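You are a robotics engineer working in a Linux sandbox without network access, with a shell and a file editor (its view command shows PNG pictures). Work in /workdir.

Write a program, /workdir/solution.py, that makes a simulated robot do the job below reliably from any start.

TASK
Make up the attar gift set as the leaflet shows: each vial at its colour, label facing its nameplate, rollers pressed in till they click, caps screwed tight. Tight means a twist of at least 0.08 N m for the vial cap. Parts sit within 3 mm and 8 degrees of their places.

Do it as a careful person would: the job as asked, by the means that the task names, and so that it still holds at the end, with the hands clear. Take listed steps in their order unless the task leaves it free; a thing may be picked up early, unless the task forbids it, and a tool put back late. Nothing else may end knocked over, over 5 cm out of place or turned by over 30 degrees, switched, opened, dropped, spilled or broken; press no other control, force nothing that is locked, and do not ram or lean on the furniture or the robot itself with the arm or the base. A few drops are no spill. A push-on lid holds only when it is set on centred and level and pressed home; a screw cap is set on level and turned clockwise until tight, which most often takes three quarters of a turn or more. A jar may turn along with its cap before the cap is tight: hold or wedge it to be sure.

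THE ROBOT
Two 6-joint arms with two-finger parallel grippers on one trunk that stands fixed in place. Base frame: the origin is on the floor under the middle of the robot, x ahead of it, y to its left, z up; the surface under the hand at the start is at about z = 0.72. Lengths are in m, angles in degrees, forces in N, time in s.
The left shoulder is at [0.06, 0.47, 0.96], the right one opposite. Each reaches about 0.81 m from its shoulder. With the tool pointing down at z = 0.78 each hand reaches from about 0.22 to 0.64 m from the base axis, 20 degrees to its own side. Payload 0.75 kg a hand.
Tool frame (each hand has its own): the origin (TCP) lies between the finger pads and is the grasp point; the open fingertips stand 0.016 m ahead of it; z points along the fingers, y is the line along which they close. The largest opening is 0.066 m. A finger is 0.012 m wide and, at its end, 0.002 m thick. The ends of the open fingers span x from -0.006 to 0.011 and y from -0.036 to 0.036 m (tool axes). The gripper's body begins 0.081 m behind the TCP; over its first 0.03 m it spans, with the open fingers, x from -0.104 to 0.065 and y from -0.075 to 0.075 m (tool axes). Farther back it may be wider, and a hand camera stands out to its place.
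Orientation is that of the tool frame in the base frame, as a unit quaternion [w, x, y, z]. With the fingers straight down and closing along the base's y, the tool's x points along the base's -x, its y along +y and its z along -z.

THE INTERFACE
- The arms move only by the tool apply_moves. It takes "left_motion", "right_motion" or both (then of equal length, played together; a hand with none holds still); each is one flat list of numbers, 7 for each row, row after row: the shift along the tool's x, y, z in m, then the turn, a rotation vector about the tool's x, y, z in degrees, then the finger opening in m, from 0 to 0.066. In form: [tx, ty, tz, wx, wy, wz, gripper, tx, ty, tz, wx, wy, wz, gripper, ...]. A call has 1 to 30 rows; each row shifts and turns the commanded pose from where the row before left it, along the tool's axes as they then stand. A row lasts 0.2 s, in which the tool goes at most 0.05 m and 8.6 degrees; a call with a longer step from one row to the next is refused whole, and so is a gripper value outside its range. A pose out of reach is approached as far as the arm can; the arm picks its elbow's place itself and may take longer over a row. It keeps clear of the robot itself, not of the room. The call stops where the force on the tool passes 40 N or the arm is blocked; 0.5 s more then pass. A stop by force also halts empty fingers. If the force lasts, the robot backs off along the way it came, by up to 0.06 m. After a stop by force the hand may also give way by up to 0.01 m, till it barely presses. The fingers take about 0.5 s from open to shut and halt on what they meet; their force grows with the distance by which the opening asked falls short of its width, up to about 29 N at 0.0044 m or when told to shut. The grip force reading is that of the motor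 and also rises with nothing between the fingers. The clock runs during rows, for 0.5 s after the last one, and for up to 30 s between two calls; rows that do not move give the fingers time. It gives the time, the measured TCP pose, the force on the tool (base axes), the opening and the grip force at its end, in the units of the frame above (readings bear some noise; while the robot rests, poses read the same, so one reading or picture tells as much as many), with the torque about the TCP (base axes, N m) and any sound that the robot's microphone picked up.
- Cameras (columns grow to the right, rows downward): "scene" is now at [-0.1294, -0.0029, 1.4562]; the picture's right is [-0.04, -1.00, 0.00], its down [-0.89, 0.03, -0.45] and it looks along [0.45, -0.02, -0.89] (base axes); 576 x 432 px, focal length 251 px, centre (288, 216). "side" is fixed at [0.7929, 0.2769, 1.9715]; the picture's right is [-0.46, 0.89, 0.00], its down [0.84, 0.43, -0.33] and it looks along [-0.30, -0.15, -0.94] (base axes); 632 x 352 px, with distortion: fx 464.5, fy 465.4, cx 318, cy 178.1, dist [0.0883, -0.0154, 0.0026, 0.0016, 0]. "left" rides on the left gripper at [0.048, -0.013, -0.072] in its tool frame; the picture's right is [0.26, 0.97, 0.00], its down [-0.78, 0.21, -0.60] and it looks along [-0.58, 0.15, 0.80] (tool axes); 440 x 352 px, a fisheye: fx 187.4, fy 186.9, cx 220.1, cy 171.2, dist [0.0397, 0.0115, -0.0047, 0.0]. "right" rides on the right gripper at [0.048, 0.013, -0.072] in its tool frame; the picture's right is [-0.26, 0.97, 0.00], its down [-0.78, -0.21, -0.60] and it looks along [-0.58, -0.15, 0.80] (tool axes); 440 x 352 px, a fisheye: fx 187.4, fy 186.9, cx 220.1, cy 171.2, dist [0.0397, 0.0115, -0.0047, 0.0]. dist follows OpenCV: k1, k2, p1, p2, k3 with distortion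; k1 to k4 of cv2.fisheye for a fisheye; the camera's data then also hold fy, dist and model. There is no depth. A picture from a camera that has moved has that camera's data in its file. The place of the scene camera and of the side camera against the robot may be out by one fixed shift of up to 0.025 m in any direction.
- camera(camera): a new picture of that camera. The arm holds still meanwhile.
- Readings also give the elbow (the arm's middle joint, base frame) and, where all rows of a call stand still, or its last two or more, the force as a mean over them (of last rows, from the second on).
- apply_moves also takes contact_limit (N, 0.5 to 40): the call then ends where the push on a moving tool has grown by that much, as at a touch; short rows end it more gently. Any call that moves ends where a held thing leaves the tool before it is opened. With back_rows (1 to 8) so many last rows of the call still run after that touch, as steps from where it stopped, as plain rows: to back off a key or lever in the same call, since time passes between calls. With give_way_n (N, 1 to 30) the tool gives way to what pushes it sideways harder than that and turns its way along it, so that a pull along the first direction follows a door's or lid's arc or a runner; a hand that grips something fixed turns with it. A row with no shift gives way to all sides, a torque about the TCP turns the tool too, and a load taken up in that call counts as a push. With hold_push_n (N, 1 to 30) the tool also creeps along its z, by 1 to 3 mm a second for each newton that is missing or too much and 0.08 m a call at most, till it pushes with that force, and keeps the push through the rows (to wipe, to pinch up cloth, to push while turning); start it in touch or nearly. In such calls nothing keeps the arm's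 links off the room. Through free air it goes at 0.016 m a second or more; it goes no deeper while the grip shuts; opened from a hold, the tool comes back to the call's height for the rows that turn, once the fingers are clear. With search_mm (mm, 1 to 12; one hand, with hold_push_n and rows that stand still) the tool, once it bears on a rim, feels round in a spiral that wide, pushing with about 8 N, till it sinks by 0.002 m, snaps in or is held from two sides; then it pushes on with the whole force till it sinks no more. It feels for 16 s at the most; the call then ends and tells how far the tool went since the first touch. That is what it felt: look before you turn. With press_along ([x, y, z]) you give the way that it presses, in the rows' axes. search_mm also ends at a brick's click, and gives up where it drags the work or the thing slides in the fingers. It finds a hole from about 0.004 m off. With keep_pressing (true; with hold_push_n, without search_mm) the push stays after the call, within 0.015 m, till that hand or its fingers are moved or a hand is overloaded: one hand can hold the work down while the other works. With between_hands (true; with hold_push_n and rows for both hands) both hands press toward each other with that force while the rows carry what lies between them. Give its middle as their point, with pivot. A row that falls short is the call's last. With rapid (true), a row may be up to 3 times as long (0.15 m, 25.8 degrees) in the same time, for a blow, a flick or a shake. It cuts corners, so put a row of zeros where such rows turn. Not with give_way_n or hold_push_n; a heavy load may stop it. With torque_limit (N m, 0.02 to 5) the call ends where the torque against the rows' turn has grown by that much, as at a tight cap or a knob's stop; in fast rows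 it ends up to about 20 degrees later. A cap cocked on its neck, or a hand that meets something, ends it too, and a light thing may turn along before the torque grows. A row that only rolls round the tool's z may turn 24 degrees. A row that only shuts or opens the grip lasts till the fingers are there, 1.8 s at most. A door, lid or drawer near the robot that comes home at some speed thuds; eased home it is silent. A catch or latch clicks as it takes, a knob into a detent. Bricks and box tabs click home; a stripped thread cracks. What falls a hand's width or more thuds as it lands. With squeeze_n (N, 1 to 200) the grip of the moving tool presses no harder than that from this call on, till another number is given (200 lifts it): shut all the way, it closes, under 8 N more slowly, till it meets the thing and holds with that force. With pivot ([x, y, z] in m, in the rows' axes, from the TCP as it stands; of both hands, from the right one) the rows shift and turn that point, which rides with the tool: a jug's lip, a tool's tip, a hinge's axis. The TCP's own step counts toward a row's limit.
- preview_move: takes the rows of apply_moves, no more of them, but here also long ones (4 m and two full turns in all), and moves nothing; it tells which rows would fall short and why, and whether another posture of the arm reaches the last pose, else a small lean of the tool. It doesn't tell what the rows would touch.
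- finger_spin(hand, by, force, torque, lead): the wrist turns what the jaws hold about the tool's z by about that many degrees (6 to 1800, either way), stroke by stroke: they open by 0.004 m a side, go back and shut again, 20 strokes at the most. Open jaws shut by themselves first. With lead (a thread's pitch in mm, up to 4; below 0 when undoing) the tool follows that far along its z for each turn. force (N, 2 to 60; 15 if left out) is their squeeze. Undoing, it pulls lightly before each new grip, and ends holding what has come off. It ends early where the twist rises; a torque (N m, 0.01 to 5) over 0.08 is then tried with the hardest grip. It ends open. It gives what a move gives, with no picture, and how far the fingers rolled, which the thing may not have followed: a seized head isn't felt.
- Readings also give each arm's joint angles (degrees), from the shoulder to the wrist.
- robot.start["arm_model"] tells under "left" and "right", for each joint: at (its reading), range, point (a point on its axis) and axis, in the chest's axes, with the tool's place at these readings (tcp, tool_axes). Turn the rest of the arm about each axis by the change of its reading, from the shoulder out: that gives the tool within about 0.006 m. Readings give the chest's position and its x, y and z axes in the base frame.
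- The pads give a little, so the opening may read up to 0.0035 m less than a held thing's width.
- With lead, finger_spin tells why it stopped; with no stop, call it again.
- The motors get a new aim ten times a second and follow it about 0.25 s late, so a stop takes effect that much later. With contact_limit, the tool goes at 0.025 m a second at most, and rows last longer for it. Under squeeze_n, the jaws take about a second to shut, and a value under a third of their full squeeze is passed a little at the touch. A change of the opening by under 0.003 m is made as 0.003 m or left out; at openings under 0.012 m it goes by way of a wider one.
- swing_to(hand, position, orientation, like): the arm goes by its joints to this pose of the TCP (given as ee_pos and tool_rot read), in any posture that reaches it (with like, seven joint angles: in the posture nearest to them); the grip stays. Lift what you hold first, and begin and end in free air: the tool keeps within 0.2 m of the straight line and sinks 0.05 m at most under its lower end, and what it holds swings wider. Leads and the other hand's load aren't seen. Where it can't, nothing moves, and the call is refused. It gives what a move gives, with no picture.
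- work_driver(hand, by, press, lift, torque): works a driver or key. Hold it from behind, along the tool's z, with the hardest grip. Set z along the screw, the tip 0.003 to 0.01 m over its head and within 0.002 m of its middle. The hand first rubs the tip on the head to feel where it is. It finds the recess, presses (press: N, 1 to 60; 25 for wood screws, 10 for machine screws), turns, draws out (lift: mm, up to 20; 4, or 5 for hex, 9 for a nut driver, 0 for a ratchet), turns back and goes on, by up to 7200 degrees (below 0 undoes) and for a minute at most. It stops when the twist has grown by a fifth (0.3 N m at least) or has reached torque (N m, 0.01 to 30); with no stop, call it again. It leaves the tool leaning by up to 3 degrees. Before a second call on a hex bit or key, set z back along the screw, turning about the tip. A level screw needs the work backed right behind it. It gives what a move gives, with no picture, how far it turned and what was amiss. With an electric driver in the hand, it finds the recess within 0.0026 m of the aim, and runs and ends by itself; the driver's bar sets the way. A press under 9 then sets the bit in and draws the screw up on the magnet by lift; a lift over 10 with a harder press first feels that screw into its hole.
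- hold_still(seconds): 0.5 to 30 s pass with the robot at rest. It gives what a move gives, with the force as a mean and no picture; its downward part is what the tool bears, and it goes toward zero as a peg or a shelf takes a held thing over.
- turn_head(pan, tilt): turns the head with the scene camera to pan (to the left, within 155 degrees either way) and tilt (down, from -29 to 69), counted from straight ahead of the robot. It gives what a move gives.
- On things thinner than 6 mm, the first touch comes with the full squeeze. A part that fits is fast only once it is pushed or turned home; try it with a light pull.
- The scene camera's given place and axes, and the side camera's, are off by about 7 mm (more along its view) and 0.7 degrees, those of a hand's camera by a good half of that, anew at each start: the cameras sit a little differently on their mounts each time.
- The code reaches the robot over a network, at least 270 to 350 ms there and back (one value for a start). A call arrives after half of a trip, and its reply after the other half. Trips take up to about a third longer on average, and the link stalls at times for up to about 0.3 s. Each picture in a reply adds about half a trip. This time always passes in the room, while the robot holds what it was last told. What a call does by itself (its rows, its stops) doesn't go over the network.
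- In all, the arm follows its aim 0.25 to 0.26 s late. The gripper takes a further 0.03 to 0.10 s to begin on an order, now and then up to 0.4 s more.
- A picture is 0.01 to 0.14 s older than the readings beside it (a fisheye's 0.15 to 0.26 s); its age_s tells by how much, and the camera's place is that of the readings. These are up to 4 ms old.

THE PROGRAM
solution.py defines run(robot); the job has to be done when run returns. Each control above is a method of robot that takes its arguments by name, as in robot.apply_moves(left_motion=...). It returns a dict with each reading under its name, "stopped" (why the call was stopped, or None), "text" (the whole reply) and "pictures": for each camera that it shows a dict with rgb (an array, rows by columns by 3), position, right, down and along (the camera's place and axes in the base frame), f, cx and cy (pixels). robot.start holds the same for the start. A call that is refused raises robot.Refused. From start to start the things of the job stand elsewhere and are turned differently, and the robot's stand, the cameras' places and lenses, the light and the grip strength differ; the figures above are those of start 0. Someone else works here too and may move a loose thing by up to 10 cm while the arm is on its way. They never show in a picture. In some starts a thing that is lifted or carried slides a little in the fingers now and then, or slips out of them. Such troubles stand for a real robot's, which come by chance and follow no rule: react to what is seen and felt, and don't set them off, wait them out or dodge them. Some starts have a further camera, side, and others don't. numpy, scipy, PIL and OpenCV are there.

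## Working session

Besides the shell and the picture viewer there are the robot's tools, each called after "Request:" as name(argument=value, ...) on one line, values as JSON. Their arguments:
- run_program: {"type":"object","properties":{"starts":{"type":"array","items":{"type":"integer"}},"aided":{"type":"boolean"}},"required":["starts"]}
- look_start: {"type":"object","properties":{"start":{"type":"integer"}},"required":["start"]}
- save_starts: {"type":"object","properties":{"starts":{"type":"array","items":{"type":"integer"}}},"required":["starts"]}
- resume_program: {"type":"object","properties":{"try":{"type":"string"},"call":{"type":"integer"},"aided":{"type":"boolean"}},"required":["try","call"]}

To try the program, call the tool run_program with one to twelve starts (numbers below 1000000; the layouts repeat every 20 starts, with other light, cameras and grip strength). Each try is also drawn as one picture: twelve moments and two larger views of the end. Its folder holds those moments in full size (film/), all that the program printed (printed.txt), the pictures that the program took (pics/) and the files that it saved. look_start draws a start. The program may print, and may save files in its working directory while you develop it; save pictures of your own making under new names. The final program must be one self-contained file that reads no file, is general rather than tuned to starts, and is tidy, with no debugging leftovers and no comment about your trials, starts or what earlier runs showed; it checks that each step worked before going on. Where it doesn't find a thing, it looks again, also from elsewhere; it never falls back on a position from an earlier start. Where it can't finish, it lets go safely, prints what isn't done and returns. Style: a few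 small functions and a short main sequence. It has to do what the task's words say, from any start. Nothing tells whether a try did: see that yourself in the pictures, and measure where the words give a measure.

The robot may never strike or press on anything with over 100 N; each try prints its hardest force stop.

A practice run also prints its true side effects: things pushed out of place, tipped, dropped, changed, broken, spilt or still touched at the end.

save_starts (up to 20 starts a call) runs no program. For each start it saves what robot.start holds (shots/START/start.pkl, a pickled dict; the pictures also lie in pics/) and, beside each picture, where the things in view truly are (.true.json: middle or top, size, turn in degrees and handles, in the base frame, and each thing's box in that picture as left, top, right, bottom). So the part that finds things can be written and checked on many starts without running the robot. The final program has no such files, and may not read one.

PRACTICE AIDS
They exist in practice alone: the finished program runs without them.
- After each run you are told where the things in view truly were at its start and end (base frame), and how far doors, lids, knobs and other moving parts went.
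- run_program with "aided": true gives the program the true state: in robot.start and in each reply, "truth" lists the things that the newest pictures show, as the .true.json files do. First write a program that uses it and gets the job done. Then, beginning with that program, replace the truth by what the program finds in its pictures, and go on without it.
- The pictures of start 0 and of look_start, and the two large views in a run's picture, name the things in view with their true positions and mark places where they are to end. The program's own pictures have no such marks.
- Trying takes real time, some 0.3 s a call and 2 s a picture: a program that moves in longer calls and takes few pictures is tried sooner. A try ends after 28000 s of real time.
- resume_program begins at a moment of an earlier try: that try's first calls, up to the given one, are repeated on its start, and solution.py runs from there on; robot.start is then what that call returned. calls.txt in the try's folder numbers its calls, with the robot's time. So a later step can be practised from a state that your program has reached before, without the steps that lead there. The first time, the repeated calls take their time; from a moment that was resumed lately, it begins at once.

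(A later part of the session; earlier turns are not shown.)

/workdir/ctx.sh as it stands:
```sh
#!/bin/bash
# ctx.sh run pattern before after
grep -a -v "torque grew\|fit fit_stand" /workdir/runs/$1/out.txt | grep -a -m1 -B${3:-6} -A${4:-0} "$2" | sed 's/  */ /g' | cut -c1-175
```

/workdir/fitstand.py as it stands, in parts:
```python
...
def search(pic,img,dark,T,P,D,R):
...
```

```bash
cd /workdir && ls runs/*/log.pkl | wc -l; ls v/*.pkl | wc -l; ls runs/04*/log.pkl runs/03[4-9]*/log.pkl 2>/dev/null | tr '\n' ' '; echo; ./ctx.sh 040_start43 "TROUBLE n495" 12 24 | cut -c1-170
```

```text
84
72
runs/034_start25/log.pkl runs/036_start20/log.pkl runs/036_start21/log.pkl runs/036_start22/log.pkl runs/036_start23/log.pkl runs/036_start24/log.pkl runs/036_start26/log.pkl runs/036_start27/log.pkl runs/036_start33/log.pkl runs/036_start35/log.pkl runs/036_start36/log.pkl runs/037_start23/log.pkl runs/038_start25/log.pkl runs/038_start28/log.pkl runs/038_start30/log.pkl runs/038_start32/log.pkl 
CHECKPOINT 312 call 431 t 956.3
 fit stand n434 est [317.43 -61.26 732. ] tilt 0 yaw 93 true-est [3.57 2.26 0. ] tilt 0 yaw 92.0
 axis n434 roller score 0.93 [ 1.44 -0.2 ]
 [447] ['heard: snap']
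CHECKPOINT 313 call 449 t 986.7
 inspected(3, True) roller n456 est [343.64 272.28 727. ] tilt 90 yaw -42 true-est [ 4.36 1.72 -0. ] tilt 90 yaw 137.0
PLAN roller left stage pitch 65 cost 5.0 [0.34 0.28 0.73] [0.38 0.11 0.73] cam z 0.42 0.42
 again 0.69 [ 0.21 -0.13 -0.14]
 released roller n478 est [389.2 120.91 726.7 ] tilt 90 yaw 30 true-est [3.8 2.09 0.3 ] tilt 90 yaw 119.0
 inspected(3, True) roller n484 est [389.78 121.45 727.14] tilt 90 yaw 33 true-est [ 3.22 1.55 -0.14] tilt 90 yaw 119.0
PLAN roller left final pitch 55 cost 1.2 [0.38 0.12 0.73] [ 0.32 -0.06 0.78] cam z -0.57 0.82
 again 0.55 [-2.75 -2.62 0.21]
TROUBLE n495 the roller has shifted in the fingers
Setback: the roller has shifted in the fingers.
 released roller n504 est [391.34 60.01 728.27] tilt 90 yaw 60 true-est [ 5.66 3.99 -1.27] tilt 90 yaw 149.0
 fit stand n510 est [317.25 -60.04 732. ] tilt 0 yaw 93 true-est [3.75 1.04 0. ] tilt 0 yaw 92.0
survey ['cap 1.88 [0.32 0.07]', 'cap 1.77 [0.39 0.19]', 'cap 1.73 [0.32 0.2 ]', 'roller 1.37 [0.39 0.06]']
 inspected(3, True) roller n542 est [392.99 63.09 726.98] tilt 90 yaw 61 true-est [4.01 0.91 0.02] tilt 90 yaw 149.0
PLAN roller left final pitch 55 cost 1.2 [0.39 0.05 0.73] [ 0.32 -0.06 0.78] cam z -0.57 0.82
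 again 0.58 [-1.06 -3.12 0.08]
 held roller n558 est [315.66 -10.45 818.28] tilt 0 yaw -87 true-est [4.34 2.45 1.72] tilt 1 yaw 81.0
 fit stand n558 est [317.21 -60.94 732. ] tilt 0 yaw 93 true-est [3.79 1.94 0. ] tilt 0 yaw 92.0
 axis n558 neck score 0.40 [-0.09 0.31]
TROUBLE n558 the jasmine vial's neck is not where it should be
Setback: the jasmine vial's neck is not where it should be.
 released roller n567 est [390.87 61.31 727.31] tilt 90 yaw 60 true-est [ 4.13 3.69 -0.31] tilt 90 yaw 149.0
 fit stand n571 est [317.17 -60.32 732. ] tilt 0 yaw 93 true-est [3.83 1.32 0. ] tilt 0 yaw 92.0
survey ['cap 1.88 [0.32 0.07]', 'cap 1.82 [0.39 0.19]', 'cap 1.68 [0.32 0.2 ]']
 fit stand n598 est [316.62 -61.07 732. ] tilt 0 yaw 93 true-est [4.38 2.07 0. ] tilt 0 yaw 92.0
 axis n598 roller score 0.78 [-1.43 -1.95]
TROUBLE n598 no roller clicks into the jasmine vial
Setback: no roller clicks into the jasmine vial.
 fit stand n603 est [317.2 -60.41 732. ] tilt 0 yaw 93 true-est [3.8 1.41 0. ] tilt 0 yaw 92.0
survey ['cap 1.90 [0.32 0.07]', 'cap 1.78 [0.39 0.19]', 'roller 1.69 [0.39 0.06]', 'cap 1.67 [0.32 0.2 ]']
 inspected(3, True) roller n635 est [390.51 63.47 727.34] tilt 90 yaw 62 true-est [ 4.49 1.53 -0.34] tilt 90 yaw 149.0
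PLAN roller left final pitch 55 cost 1.3 [0.39 0.05 0.73] [ 0.32 -0.06 0.78] cam z -0.57 0.82
 again 0.63 [-0.41 -3.03 0.09]
```

```bash
cd /workdir && grep -a "calibrated\|PLAN stand" runs/040_start48/out.txt | cut -c1-330; ./ctx.sh 040_start48 "TROUBLE n440" 42 2 | cut -c1-150; grep -a "PLAN roller" runs/040_start48/out.txt | cut -c1-100 | sort | uniq -c | sort -rn | head -8
```

```text
calibrated n44 [(array([ 0.98, -0.37,  0.32, -2.56,  1.23,  1.34]), array([-4.04, -5.21, -1.37,  0.04,  0.13,  0.27])), (array([ 0.32, -0.27,  0.25, -0.56,  0.64,  2.01]), array([-1.91, -1.2 ,  3.6 , -0.31, -0.03,  0.17]))]
PLAN stand left final pitch 8 cost 2.3  [0.48 0.09 0.74] [ 0.39 -0.03  0.74] cam z -0.14 -0.14
PLAN stand right final pitch 0 cost 3.4  [ 0.38 -0.04  0.74] [ 0.4  -0.03  0.74] cam z 0.00 0.00
 axis n326 roller score 0.91 [-0.02 0.2 ]
 [330] ['heard: snap']
CHECKPOINT 331 call 332 t 793.1
 inspected(3, True) roller n339 est [386.11 354.19 727.06] tilt 90 yaw 91 true-est [ 4.89 0.81 -0.06] tilt 90 yaw -90.0
PLAN roller left final pitch 45 cost 3.6 [0.39 0.34 0.73] [ 0.4 -0.1 0.78] cam z -0.71 0.71
 again 0.35 [ 0.54 -3.77 -0.6 ]
 held roller n349 est [404.41 -48.43 810. ] tilt 2 yaw -107 true-est [4.59 1.43 3. ] tilt 1 yaw 46.0
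 fit stand n349 est [382.48 -43.48 732. ] tilt 0 yaw -76 true-est [4.52 1.48 0. ] tilt 0 yaw -76.0
 axis n349 neck score 0.85 [0.22 0.49]
 dip_in roller TOUCH n355 calls 5 depth 2.5 ahead 0.8 left 0.0 Fz 4.8
 held roller n358 est [414.69 -54. 827.95] tilt 1 yaw -106 true-est [3.31 2. 0.05] tilt 1 yaw 46.0
 fit stand n358 est [383.8 -44.06 732. ] tilt 0 yaw -76 true-est [3.2 2.06 0. ] tilt 0 yaw -76.0
 axis n358 neck score 0.95 [-0.03 0.23]
 dip_in roller MISSED n363 calls 4 depth 1.7 ahead 1.3 left -0.2 Fz 6.7
 held roller n366 est [410.52 -50.97 824.68] tilt 0 yaw -106 true-est [ 3.48 0.97 -0.68] tilt 1 yaw 46.0
 fit stand n366 est [382.8 -43.56 732. ] tilt 0 yaw -76 true-est [4.2 1.56 0. ] tilt 0 yaw -76.0
 axis n366 neck score 0.95 [ 0.4 -0.1]
 dip_in roller MISSED n375 calls 8 depth 1.3 ahead 1.2 left 0.4 Fz 5.5
 held roller n378 est [408.75 -50.92 819.43] tilt 1 yaw -106 true-est [ 3.25 0.92 -0.43] tilt 1 yaw 45.0
 fit stand n378 est [383.93 -43.71 732. ] tilt 0 yaw -76 true-est [3.07 1.71 0. ] tilt 0 yaw -76.0
 axis n378 neck score 0.89 [ 0.04 -0.09]
 dip_in roller MISSED n385 calls 6 depth -0.3 ahead 1.2 left 0.4 Fz 7.2
 held roller n388 est [409.75 -51.29 822.24] tilt 0 yaw -106 true-est [ 3.25 1.29 -0.24] tilt 2 yaw 45.0
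 fit stand n388 est [383.34 -43.96 732. ] tilt 0 yaw -76 true-est [3.66 1.96 0. ] tilt 0 yaw -76.0
 axis n388 neck score 0.91 [ 0.36 -0.18]
 dip_in roller MISSED n393 calls 4 depth -0.1 ahead 1.5 left 0.9 Fz 5.4
 held roller n396 est [412.78 -51.79 822.7 ] tilt 0 yaw -106 true-est [3.22 1.79 0.3 ] tilt 3 yaw 45.0
 fit stand n396 est [383.63 -44.03 732. ] tilt 0 yaw -76 true-est [3.37 2.03 0. ] tilt 0 yaw -76.0
 axis n396 neck score 0.91 [ 0.24 -0.31]
 dip_in roller MISSED n403 calls 6 depth -0.1 ahead 1.1 left 0.9 Fz 6.7
 held roller n406 est [412.46 -51.33 825.64] tilt 0 yaw -106 true-est [3.54 1.33 0.36] tilt 4 yaw 44.0
 fit stand n406 est [383.43 -43.37 732. ] tilt 0 yaw -76 true-est [3.57 1.37 0. ] tilt 0 yaw -76.0
 axis n406 neck score 0.88 [ 0.35 -0.3 ]
 dip_in roller MISSED n415 calls 8 depth -0.0 ahead 1.2 left -0.5 Fz 5.8
 held roller n418 est [412.95 -54.25 825.03] tilt 1 yaw -106 true-est [ 3.05 1.25 -0.03] tilt 4 yaw 44.0
 fit stand n418 est [383.63 -43.83 732. ] tilt 0 yaw -76 true-est [3.37 1.83 0. ] tilt 0 yaw -76.0
 axis n418 neck score 0.93 [ 0.43 -0.53]
 dip_in roller MISSED n427 calls 8 depth 0.3 ahead 1.3 left 0.7 Fz 7.7
 held roller n430 est [413.05 -52.63 823.38] tilt 0 yaw -106 true-est [2.95 0.63 0.62] tilt 5 yaw 44.0
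 fit stand n430 est [383.57 -43.68 732. ] tilt 0 yaw -76 true-est [3.43 1.68 0. ] tilt 0 yaw -76.0
 axis n430 neck score 0.91 [0.35 0.02]
 dip_in roller MISSED n439 calls 8 depth -0.5 ahead 0.4 left 1.0 Fz 7.2
TROUBLE n440 the roller does not find the khus vial's neck
Setback: the roller does not find the khus vial's neck.
 released roller n453 est [450.19 59.88 727.67] tilt 90 yaw 60 true-est [-0.19 5.12 -0.67] tilt 90 yaw 151.0
      9 PLAN roller left final pitch 45 cost 2.2  [0.45 0.05 0.73] [ 0.43 -0.08  0.78] cam z -0.71 0.71
      3 PLAN roller left final pitch 45 cost 2.3  [0.45 0.05 0.73] [ 0.43 -0.08  0.78] cam z -0.71 0.71
      2 PLAN roller left final pitch 45 cost 2.5  [0.45 0.05 0.73] [ 0.4  -0.1   0.78] cam z -0.71 0.71
      1 PLAN roller right stage pitch 90 cost 5.2  [ 0.28 -0.01  0.73] [ 0.32 -0.17  0.73] cam z -0.00 -0.00
      1 PLAN roller right final pitch 55 cost 0.4  [ 0.32 -0.17  0.73] [ 0.38 -0.04  0.78] cam z -0.57 0.82
      1 PLAN roller left stage pitch 90 cost 7.9  [0.49 0.09 0.73] [0.45 0.05 0.73] cam z -0.00 0.00
      1 PLAN roller left stage pitch 90 cost 12.6 ends [ 0.46 -0.01  0.73] [0.45 0.05 0.73] cam z -0.50 -0.0
      1 PLAN roller left final pitch 65 cost 0.6  [0.23 0.06 0.73] [0.37 0.02 0.78] cam z -0.42 0.91
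```

```bash
cd /workdir && cat > t64.py <<'EOF'
import glob,re,sys,numpy as np
num=lambda s:[float(x) for x in re.findall(r'-?\d+\.?\d*(?:e-?\d+)?',s)]
for f in sorted(sum([glob.glob('runs/%s_start*/out.txt'%r) for r in sys.argv[1:]],[])):
    cur=None;out=[]
    for l in open(f,errors='ignore'):
        if l.startswith('PLAN roller') and 'final' in l:
            w=l.split();b=re.findall(r'\[(.*?)\]',l);e=np.array(num(b[1]));sh=np.array([.06,.47 if w[2]=='left' else -.47])
            cur=dict(h='%s %s p%s r%.2f'%(f[5:8]+f[14:-8],w[2][0],w[5],np.linalg.norm(e[:2]-sh)),d=[]);out.append(cur)
        elif 'dip_in' in l and cur:
            m=re.search(r'roller (\w+) n\d+ calls (\d+) depth (\S+) ahead (\S+) left (\S+)',l)
            if m: cur['d'].append((m[1][0],)+tuple(float(x) for x in m.groups()[1:]))
    for c in out:
        d=c['d'][1:]
        if d: print(c['h'],''.join(x[0] for x in d).replace('M','-').replace('O','+').ljust(8),'touch %.1f'%c['d'][0][2],'ahead %.1f left %.1f calls %.1f'%tuple(np.mean([(x[3],x[4],x[1]) for x in d],0)),'depth',' '.join('%.1f'%x[2] for x in d))
EOF
python t64.py 034 035 039 040 | sort -k4,4 | awk '!($1=="04048" && ++n>5)'
```

```text
03529 r p55 r0.42 -+       touch 2.6 ahead -0.8 left -0.8 calls 7.5 depth -0.1 4.5
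03932 r p55 r0.44 +        touch 0.6 ahead -0.5 left -0.2 calls 5.0 depth 4.4
03427 r p55 r0.46 +        touch 1.7 ahead 0.2 left 0.5 calls 5.0 depth 4.7
03529 r p65 r0.49 +        touch -0.5 ahead 0.1 left 0.6 calls 6.0 depth 5.5
03427 r p55 r0.50 +        touch 2.4 ahead 0.7 left -1.1 calls 4.0 depth 6.5
04044 l p55 r0.50 -+       touch 1.7 ahead 1.0 left 0.3 calls 7.0 depth 0.2 3.8
03932 l p55 r0.52 +        touch 1.2 ahead 1.0 left -1.3 calls 8.0 depth 5.0
04046 r p55 r0.52 -+       touch -0.9 ahead -0.1 left -0.4 calls 7.5 depth 0.0 5.1
04049 r p55 r0.52 +        touch 1.3 ahead -0.2 left 0.4 calls 8.0 depth 4.2
03928 r p55 r0.53 +        touch 2.9 ahead 0.2 left 0.4 calls 4.0 depth 5.9
03930 r p65 r0.53 +        touch 1.0 ahead 0.1 left -0.4 calls 3.0 depth 5.7
04041 r p55 r0.53 +        touch 1.5 ahead 0.2 left -0.7 calls 3.0 depth 2.8
04043 l p65 r0.53 +        touch 1.2 ahead 0.3 left 0.1 calls 4.0 depth 4.9
04045 l p55 r0.53 +        touch 2.4 ahead 0.0 left 0.5 calls 6.0 depth 4.5
04049 l p55 r0.53 +        touch 0.6 ahead 0.8 left -0.6 calls 8.0 depth 4.7
03531 l p55 r0.54 +        touch -0.2 ahead 0.2 left 0.0 calls 7.0 depth 4.9
03925 l p55 r0.54 +        touch 0.4 ahead 0.4 left -0.8 calls 4.0 depth 6.1
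03928 l p55 r0.54 -------+ touch 0.9 ahead 0.5 left 1.7 calls 7.2 depth 2.6 1.9 -0.6 2.3 -0.3 -0.2 -2.0 4.6
04048 r p55 r0.54 +        touch 1.1 ahead -0.1 left 0.5 calls 8.0 depth 4.2
03528 l p55 r0.55 -------+ touch 2.3 ahead 1.2 left 2.1 calls 6.1 depth 0.5 0.4 -0.1 1.8 -0.5 0.3 -2.2 3.8
03928 r p55 r0.55 +        touch 3.1 ahead 0.1 left -0.2 calls 3.0 depth 3.5
03930 l p50 r0.55 +        touch 1.0 ahead 0.8 left 0.2 calls 8.0 depth 3.8
04048 l p65 r0.55 --+      touch 1.0 ahead 0.6 left 1.5 calls 6.0 depth -0.0 0.4 5.3
03932 l p55 r0.56 +        touch 0.4 ahead 0.1 left -0.7 calls 5.0 depth 6.0
04040 l p55 r0.56 +        touch 1.1 ahead -0.3 left -0.3 calls 6.0 depth 5.0
04042 l p55 r0.56 +        touch 0.8 ahead 0.4 left -0.6 calls 7.0 depth 4.6
04044 l p55 r0.56 +        touch 1.1 ahead 0.4 left 0.0 calls 8.0 depth 4.9
03420 l p55 r0.57 +        touch 2.1 ahead 0.3 left -0.7 calls 6.0 depth 3.3
03424 l p65 r0.57 +        touch 1.6 ahead 0.8 left 0.0 calls 8.0 depth 6.4
03529 l p65 r0.57 +        touch 1.0 ahead 0.0 left -0.1 calls 5.0 depth 5.0
04041 l p55 r0.57 +        touch 1.8 ahead 0.7 left 0.4 calls 8.0 depth 3.6
03925 l p55 r0.58 +        touch 2.3 ahead 0.3 left -0.4 calls 6.0 depth 4.2
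04045 l p55 r0.58 +        touch 0.6 ahead -1.1 left -0.9 calls 6.0 depth 6.1
04046 l p65 r0.58 +        touch 0.3 ahead 0.3 left 0.1 calls 6.0 depth 4.9
03420 l p65 r0.59 +        touch 0.8 ahead 0.4 left -0.8 calls 4.0 depth 4.6
04040 l p55 r0.59 +        touch 1.2 ahead -0.2 left -0.3 calls 8.0 depth 5.6
04041 l p55 r0.59 +        touch 2.4 ahead 0.2 left -0.8 calls 8.0 depth 3.9
04045 l p65 r0.59 +        touch 0.8 ahead 1.3 left 0.6 calls 8.0 depth 3.5
03437 l p65 r0.60 -+       touch -1.7 ahead 0.8 left 1.2 calls 6.0 depth 0.2 5.5
03528 l p45 r0.60 --+      touch -1.0 ahead 1.3 left 0.4 calls 6.0 depth 0.5 0.4 3.3
03531 l p55 r0.60 -+       touch 0.6 ahead 1.0 left 1.9 calls 8.0 depth 0.2 3.0
03434 l p55 r0.61 +        touch 0.8 ahead 0.2 left -1.2 calls 6.0 depth 6.1
04040 l p65 r0.61 +        touch 2.1 ahead 0.6 left 0.2 calls 6.0 depth 3.4
04042 l p55 r0.61 +        touch 2.0 ahead 0.2 left -0.8 calls 8.0 depth 3.9
04044 l p45 r0.61 +        touch 2.3 ahead 0.2 left 0.1 calls 4.0 depth 3.7
04044 l p45 r0.61 -------- touch 4.2 ahead 1.1 left 0.6 calls 5.8 depth 1.0 0.5 -0.7 1.3 -0.4 -0.1 0.2 -0.2
04047 l p55 r0.61 +        touch 0.2 ahead 0.6 left -0.4 calls 8.0 depth 4.8
03420 l p55 r0.62 +        touch 2.7 ahead 0.5 left -0.1 calls 5.0 depth 4.2
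03424 l p55 r0.62 -+       touch 2.6 ahead 0.1 left 0.0 calls 6.5 depth 1.6 3.9
03925 l p55 r0.62 -------- touch 3.6 ahead 1.5 left 1.3 calls 6.1 depth 2.0 -0.1 1.9 -0.6 0.2 2.2 -0.1 -0.5
03930 l p45 r0.62 +        touch 1.0 ahead -0.3 left -0.4 calls 8.0 depth 4.3
03925 l p50 r0.63 -+       touch 1.9 ahead 1.6 left 0.5 calls 6.5 depth 0.4 2.9
04046 l p65 r0.63 ---+     touch 0.9 ahead 1.0 left 1.8 calls 7.8 depth 0.2 -0.2 0.2 4.2
04043 l p50 r0.64 +        touch 0.0 ahead -0.1 left -0.9 calls 6.0 depth 6.5
04047 l p55 r0.64 +        touch -0.7 ahead -0.2 left -1.4 calls 8.0 depth 6.9
03531 l p55 r0.65 --+      touch -0.4 ahead 0.8 left -0.4 calls 5.7 depth 0.4 0.5 4.8
04049 l p55 r0.65 +        touch 1.4 ahead 0.2 left -0.5 calls 6.0 depth 5.8
04042 l p45 r0.66 ---+     touch 5.0 ahead 1.6 left 0.5 calls 5.2 depth -0.9 1.2 -2.7 3.4
04047 l p55 r0.66 +        touch -0.3 ahead 0.1 left -1.3 calls 8.0 depth 4.1
04048 l p45 r0.66 -+       touch 1.5 ahead 1.4 left 0.4 calls 6.0 depth 0.3 3.2
04048 l p45 r0.66 -------- touch 1.8 ahead 1.9 left 0.9 calls 7.1 depth 2.3 -0.3 -0.1 -0.0 0.2 -0.2 0.4 -0.5
04048 l p45 r0.66 -------- touch 2.1 ahead 1.7 left 0.8 calls 7.4 depth 0.4 0.1 1.8 1.6 -1.1 0.2 -0.1 2.2
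```

```bash
cd /workdir && cat > t65.py <<'EOF'
import glob,re,sys,numpy as np
np.set_printoptions(precision=2,suppress=True)
num=lambda s:[float(x) for x in re.findall(r'-?\d+\.?\d*(?:e-?\d+)?',s)]
R=[]
for f in sorted(sum([glob.glob('runs/%s_start*/out.txt'%r) for r in sys.argv[2:]],[])):
    cur=None;k=0;K=sys.argv[1]
    for l in open(f,errors='ignore'):
        if 'inspected' in l and K in l: yaw=np.radians(float(re.search(r'yaw (\S+)',l)[1]))
        elif l.startswith('PLAN'):
            cur=None
            if l.startswith('PLAN '+K) and 'final' in l and (k:=k+1)<7:
                w=l.split();cur=dict(h='%s %s p%s'%(f[5:8]+f[14:-8],w[2][0],w[5]),cam=float(w[-2]),yaw=yaw,d=[],z=None,s=None);R.append(cur)
        elif cur and 'again' in l: v=num(l);cur['score']=v[0];cur['s']=v[1]*np.cos(yaw)+v[2]*np.sin(yaw)
        elif cur and 'held '+K in l and cur['z'] is None and 'true-est' in l: cur['z']=num(l.split('true-est')[1])[2]
        elif cur and 'dip_in' in l and (m:=re.search(r'roller (\w+) n\d+ calls (\d+) depth (\S+)',l)): cur['d'].append((m[1][0],float(m[3])))
        elif cur and 'slip_over' in l: cur['d'].append((l.split()[-1][0],0))
R=[c for c in R if c['s'] is not None and c['z'] is not None and c['d']]
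for c in sorted(R,key=lambda c:c['s']): print(c['h'],'cam %5.2f again %.2f s %5.1f z %5.1f touch %5.1f'%(c['cam'],c['score'],c['s'],c['z'],c['d'][0][1]),''.join(x[0] for x in c['d']).replace('M','-').replace('O','+'),max(x[1] for x in c['d'][1:] or [(0,0)]))
s,z,t=np.array([(c['s'],c['z'],c['d'][0][1]) for c in R]).T
print(s.mean(),s.std(),'z',z.mean(),z.std(),np.polyfit(s,z,1),np.std(z-np.polyval(np.polyfit(s,z,1),s)),'touch',np.polyfit(s,t,1),np.std(t-z),np.mean(t-z))
EOF
python t65.py roller 034 035 039 040
```

```text
04042 l p45 cam -0.71 again 0.36 s  -7.2 z   5.1 touch   5.0 T---+ 3.4
04044 l p45 cam -0.71 again 0.42 s  -4.8 z   3.7 touch   4.2 T-------- 1.3
03925 l p50 cam -0.64 again 0.36 s  -4.4 z   2.2 touch   1.9 T-+ 2.9
04048 l p45 cam -0.71 again 0.35 s  -4.3 z   3.6 touch   3.0 T-------- 0.7
04048 l p45 cam -0.71 again 0.32 s  -4.1 z   2.4 touch   2.5 T-------- 1.5
04048 l p45 cam -0.71 again 0.35 s  -3.8 z   3.0 touch   2.5 T-------- 1.7
03528 l p55 cam -0.57 again 0.55 s  -3.6 z   3.1 touch   2.3 T-------+ 3.8
04048 l p45 cam -0.71 again 0.35 s  -3.5 z   3.2 touch   2.7 T-------- 2.1
03424 l p55 cam -0.57 again 0.68 s  -3.2 z   3.2 touch   2.6 --+ 3.9
04043 l p50 cam -0.64 again 0.54 s  -3.2 z   2.4 touch   0.0 T+ 6.5
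03420 l p55 cam -0.57 again 0.46 s  -3.1 z   3.6 touch   2.7 -+ 4.2
03437 l p55 cam -0.57 again 1.00 s  -3.1 z  -1.0 touch   3.9 + 0
04042 l p55 cam -0.57 again 0.47 s  -3.0 z   3.1 touch   2.0 T+ 3.9
04046 l p65 cam -0.42 again 0.70 s  -2.9 z   1.4 touch   0.9 T---+ 4.2
03420 l p55 cam -0.57 again 0.59 s  -2.6 z   2.7 touch   2.1 -+ 3.3
03424 l p55 cam -0.57 again 0.53 s  -2.6 z   4.1 touch   3.4 + 0
03925 l p55 cam -0.57 again 0.46 s  -2.5 z   3.6 touch   3.6 T-------- 2.2
03528 l p55 cam -0.57 again 0.52 s  -2.5 z   2.5 touch  -1.0 T 0
03932 r p55 cam -0.57 again 0.77 s  -2.4 z   1.7 touch   0.6 T+ 4.4
04041 l p55 cam -0.57 again 0.35 s  -2.4 z   3.1 touch   2.4 T+ 3.9
03930 l p45 cam -0.71 again 0.28 s  -2.4 z   2.0 touch   1.0 T+ 4.3
03928 r p55 cam -0.57 again 0.56 s  -2.4 z   3.4 touch   3.1 T+ 3.5
04048 r p55 cam -0.57 again 0.59 s  -2.3 z   0.4 touch   1.1 T+ 4.2
03529 r p55 cam -0.28 again 0.51 s  -2.2 z   4.3 touch   5.3 T 0
04043 l p65 cam -0.42 again 0.64 s  -2.2 z   2.1 touch   1.2 T+ 4.9
03928 l p55 cam -0.57 again 0.49 s  -2.1 z   1.0 touch   0.9 T-------+ 4.6
04042 l p55 cam -0.57 again 0.95 s  -2.1 z   0.5 touch   0.8 T+ 4.6
03529 r p55 cam -0.57 again 0.49 s  -2.1 z   3.3 touch   2.6 T-+ 4.5
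03928 r p55 cam -0.57 again 0.51 s  -2.0 z   3.0 touch   2.9 T+ 5.9
04047 l p55 cam -0.57 again 0.57 s  -1.9 z   0.9 touch   0.2 T+ 4.8
03932 l p55 cam -0.57 again 0.53 s  -1.8 z   0.4 touch   0.4 T+ 6.0
04040 l p55 cam -0.57 again 0.56 s  -1.8 z   1.7 touch   1.2 T+ 5.6
03427 r p55 cam -0.57 again 0.72 s  -1.8 z   2.8 touch   1.7 -+ 4.7
03427 l p55 cam -0.57 again 0.64 s  -1.8 z   0.7 touch   4.5 + 0
03531 l p65 cam -0.42 again 0.80 s  -1.7 z   0.2 touch  -0.0 T 0
04040 l p65 cam -0.42 again 0.65 s  -1.7 z   1.8 touch   2.1 T+ 3.4
04047 l p55 cam -0.57 again 0.55 s  -1.7 z   0.2 touch  -0.3 T+ 4.1
04047 l p55 cam -0.57 again 0.56 s  -1.7 z   1.4 touch  -0.7 T+ 6.9
04044 l p55 cam -0.57 again 0.90 s  -1.6 z   1.7 touch   1.7 T-+ 3.8
04049 r p55 cam -0.57 again 0.69 s  -1.6 z   1.2 touch   1.3 T+ 4.2
03531 l p55 cam -0.57 again 0.56 s  -1.5 z   1.8 touch   0.6 T-+ 3.0
04046 r p55 cam -0.57 again 0.95 s  -1.5 z  -1.4 touch  -0.9 T-+ 5.1
04049 l p55 cam -0.57 again 0.57 s  -1.5 z   1.5 touch   1.4 T+ 5.8
04049 l p55 cam -0.57 again 0.55 s  -1.4 z   0.5 touch   0.6 T+ 4.7
04044 l p55 cam -0.57 again 0.58 s  -1.4 z   1.5 touch   1.1 T+ 4.9
04041 l p55 cam -0.57 again 0.53 s  -1.4 z   2.1 touch   1.8 T+ 3.6
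04045 l p55 cam -0.57 again 0.41 s  -1.3 z   3.1 touch   2.4 T+ 4.5
03424 l p65 cam -0.42 again 0.88 s  -1.1 z   1.9 touch   1.6 -+ 6.4
03932 l p55 cam -0.57 again 0.63 s  -1.1 z   2.1 touch   1.2 T+ 5.0
03531 l p55 cam -0.57 again 0.58 s  -1.0 z  -0.1 touch  -0.4 T--+ 4.8
04046 l p65 cam -0.42 again 0.62 s  -1.0 z   1.3 touch   0.3 T+ 4.9
03930 l p50 cam -0.64 again 0.51 s  -1.0 z   0.6 touch   1.0 T+ 3.8
04041 r p55 cam -0.57 again 0.89 s  -0.9 z   0.5 touch   1.5 T+ 2.8
03925 l p55 cam -0.57 again 0.47 s  -0.9 z   2.2 touch   0.4 T+ 6.1
04040 l p55 cam -0.57 again 0.45 s  -0.9 z   1.8 touch   1.1 T+ 5.0
04045 l p65 cam -0.42 again 0.65 s  -0.9 z   1.3 touch   0.8 T+ 3.5
03529 l p65 cam -0.42 again 0.55 s  -0.9 z   1.7 touch   1.0 T+ 5.0
03427 r p55 cam -0.57 again 0.83 s  -0.9 z   3.2 touch   2.4 -+ 6.5
03437 l p65 cam -0.42 again 0.91 s  -0.8 z   0.1 touch   4.6 + 0
03531 l p55 cam -0.57 again 0.66 s  -0.8 z   0.7 touch  -0.2 T+ 4.9
03434 l p55 cam -0.57 again 0.55 s  -0.8 z   1.5 touch   0.8 -+ 6.1
03425 l p55 cam -0.57 again 0.49 s  -0.7 z   1.8 touch   5.4 + 0
03930 r p65 cam -0.42 again 0.50 s  -0.5 z   0.4 touch   1.0 T+ 5.7
04044 l p45 cam -0.71 again 0.44 s  -0.5 z   3.2 touch   2.3 T+ 3.7
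04045 l p55 cam -0.57 again 0.51 s  -0.5 z   1.2 touch   0.6 T+ 6.1
03531 l p65 cam -0.42 again 0.65 s  -0.3 z  -0.1 touch  -1.4 T 0
03425 l p65 cam -0.42 again 0.68 s  -0.3 z   1.5 touch   5.7 + 0
03528 l p45 cam -0.44 again 0.40 s  -0.2 z  -0.2 touch  -1.0 T--+ 3.3
03420 l p65 cam -0.42 again 0.65 s  -0.1 z   3.1 touch   0.8 -+ 4.6
03925 l p55 cam -0.57 again 0.44 s  -0.1 z   2.4 touch   2.3 T+ 4.2
03434 l p65 cam -0.42 again 0.63 s   0.0 z  -0.2 touch   5.6 + 0
03434 l p55 cam -0.57 again 0.49 s   0.0 z   1.0 touch   4.9 + 0
03437 l p65 cam -0.42 again 0.76 s   0.1 z  -1.8 touch  -1.7 --+ 5.5
04048 l p65 cam -0.42 again 0.54 s   0.1 z   1.6 touch   1.0 T--+ 5.3
03424 l p65 cam -0.42 again 0.55 s   0.8 z   0.8 touch   5.1 + 0
03529 r p65 cam -0.42 again 0.86 s   1.4 z   0.1 touch  -0.5 T+ 5.5
-1.7312424187925166 1.372384864394833 z 1.7377631578947372 1.3585427551571676 [-0.54  0.79] 1.134342049668465 touch [-0.29  1.22] 1.6772338795892794 -0.007500000000000013
```

```bash
cd /workdir && python t65.py cap 034 035 039 040 | cut -c1-75
```

```text
03437 r p45 cam -0.71 again 0.99 s  -1.4 z  -0.3 touch   0.0 + 0
03932 r p45 cam -0.71 again 1.00 s  -1.4 z   1.3 touch   0.0 + 0
04047 l p60 cam -0.50 again 0.95 s  -0.8 z  -0.1 touch   0.0 + 0
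03437 l p45 cam -0.71 again 0.97 s  -0.3 z  -0.3 touch   0.0 + 0
04044 l p45 cam -0.71 again 0.92 s  -0.3 z   1.5 touch   0.0 + 0
03424 l p30 cam  0.50 again 0.92 s  -0.3 z   0.0 touch   0.0 + 0
04041 r p45 cam -0.71 again 0.97 s  -0.2 z   0.9 touch   0.0 + 0
03531 l p60 cam -0.50 again 0.92 s  -0.2 z  -0.5 touch   0.0 + 0
03531 l p45 cam -0.71 again 0.81 s   0.0 z  -0.2 touch   0.0 + 0
04041 l p45 cam -0.71 again 0.95 s   0.0 z   0.1 touch   0.0 + 0
03932 r p45 cam -0.71 again 0.99 s   0.0 z   1.2 touch   0.0 + 0
03420 l p45 cam -0.71 again 0.84 s   0.2 z   0.9 touch   0.0 + 0
03437 l p45 cam -0.71 again 0.96 s   0.2 z  -1.1 touch   0.0 + 0
03928 l p45 cam -0.71 again 0.89 s   0.2 z  -0.4 touch   0.0 + 0
04045 l p45 cam -0.71 again 0.94 s   0.2 z   0.4 touch   0.0 + 0
03420 l p45 cam -0.71 again 0.95 s   0.2 z   0.8 touch   0.0 + 0
03427 l p45 cam -0.71 again 0.86 s   0.2 z  -0.8 touch   0.0 + 0
04040 l p45 cam -0.71 again 0.94 s   0.3 z   0.2 touch   0.0 + 0
04044 l p60 cam -0.50 again 0.91 s   0.4 z   0.0 touch   0.0 + 0
03427 l p45 cam -0.71 again 0.91 s   0.5 z  -0.8 touch   0.0 + 0
03529 r p45 cam -0.71 again 0.97 s   0.5 z  -0.0 touch   0.0 + 0
04046 l p60 cam -0.50 again 0.92 s   0.5 z  -1.8 touch   0.0 + 0
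04044 l p60 cam -0.50 again 0.87 s   0.5 z   0.5 touch   0.0 -+ 0
03420 r p60 cam -0.50 again 0.95 s   0.6 z   0.3 touch   0.0 + 0
04045 l p45 cam -0.71 again 0.95 s   0.6 z   0.7 touch   0.0 + 0
04045 l p45 cam -0.71 again 0.95 s   0.7 z  -0.2 touch   0.0 + 0
04042 l p45 cam -0.71 again 0.85 s   0.7 z   0.1 touch   0.0 -+ 0
04040 r p60 cam -0.50 again 1.00 s   0.7 z   0.5 touch   0.0 + 0
04042 l p45 cam -0.71 again 0.91 s   0.8 z  -0.1 touch   0.0 + 0
04040 l p45 cam -0.71 again 0.99 s   0.8 z  -2.4 touch   0.0 + 0
04047 l p45 cam -0.71 again 0.90 s   0.8 z  -0.3 touch   0.0 + 0
03930 l p60 cam -0.50 again 0.96 s   0.9 z  -0.1 touch   0.0 + 0
03424 l p60 cam -0.50 again 0.87 s   1.0 z  -1.0 touch   0.0 + 0
03427 l p45 cam -0.71 again 0.97 s   1.0 z  -1.6 touch   0.0 + 0
03531 l p45 cam -0.71 again 0.82 s   1.1 z  -1.4 touch   0.0 + 0
03932 l p60 cam -0.50 again 0.98 s   1.1 z  -0.4 touch   0.0 + 0
03928 l p60 cam -0.50 again 1.00 s   1.2 z  -0.3 touch   0.0 - 0
03928 l p45 cam -0.71 again 0.97 s   1.2 z   0.6 touch   0.0 + 0
03930 l p45 cam -0.71 again 0.96 s   1.2 z  -0.1 touch   0.0 + 0
03928 l p45 cam -0.71 again 0.95 s   1.3 z   0.1 touch   0.0 + 0
03529 l p60 cam -0.50 again 0.99 s   1.3 z   0.1 touch   0.0 + 0
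04041 l p45 cam -0.71 again 0.90 s   1.4 z  -1.3 touch   0.0 + 0
04049 l p45 cam -0.71 again 0.96 s   1.5 z  -0.9 touch   0.0 + 0
04042 l p45 cam -0.71 again 0.82 s   1.5 z   0.5 touch   0.0 + 0
03424 l p45 cam -0.71 again 0.80 s   1.6 z  -1.1 touch   0.0 + 0
03529 l p60 cam -0.50 again 0.97 s   1.7 z  -0.9 touch   0.0 + 0
04047 l p60 cam -0.50 again 0.93 s   1.7 z  -0.9 touch   0.0 + 0
03434 l p60 cam -0.50 again 0.92 s   1.8 z  -0.9 touch   0.0 -+ 0
03434 l p60 cam -0.50 again 1.00 s   2.1 z  -0.6 touch   0.0 + 0
03434 l p45 cam -0.71 again 0.97 s   2.4 z  -0.7 touch   0.0 + 0
04046 l p45 cam -0.71 again 0.97 s   2.5 z  -2.0 touch   0.0 + 0
04049 l p60 cam -0.50 again 0.97 s   2.5 z  -0.7 touch   0.0 + 0
04046 l p45 cam -0.71 again 0.95 s   2.6 z  -1.2 touch   0.0 + 0
03930 l p45 cam -0.71 again 0.97 s   2.8 z  -0.2 touch   0.0 -+ 0
04049 l p45 cam -0.71 again 0.89 s   2.9 z  -0.6 touch   0.0 + 0
0.8235400929145642 0.9581699259428867 z -0.2756363636363636 0.8080656220795
```

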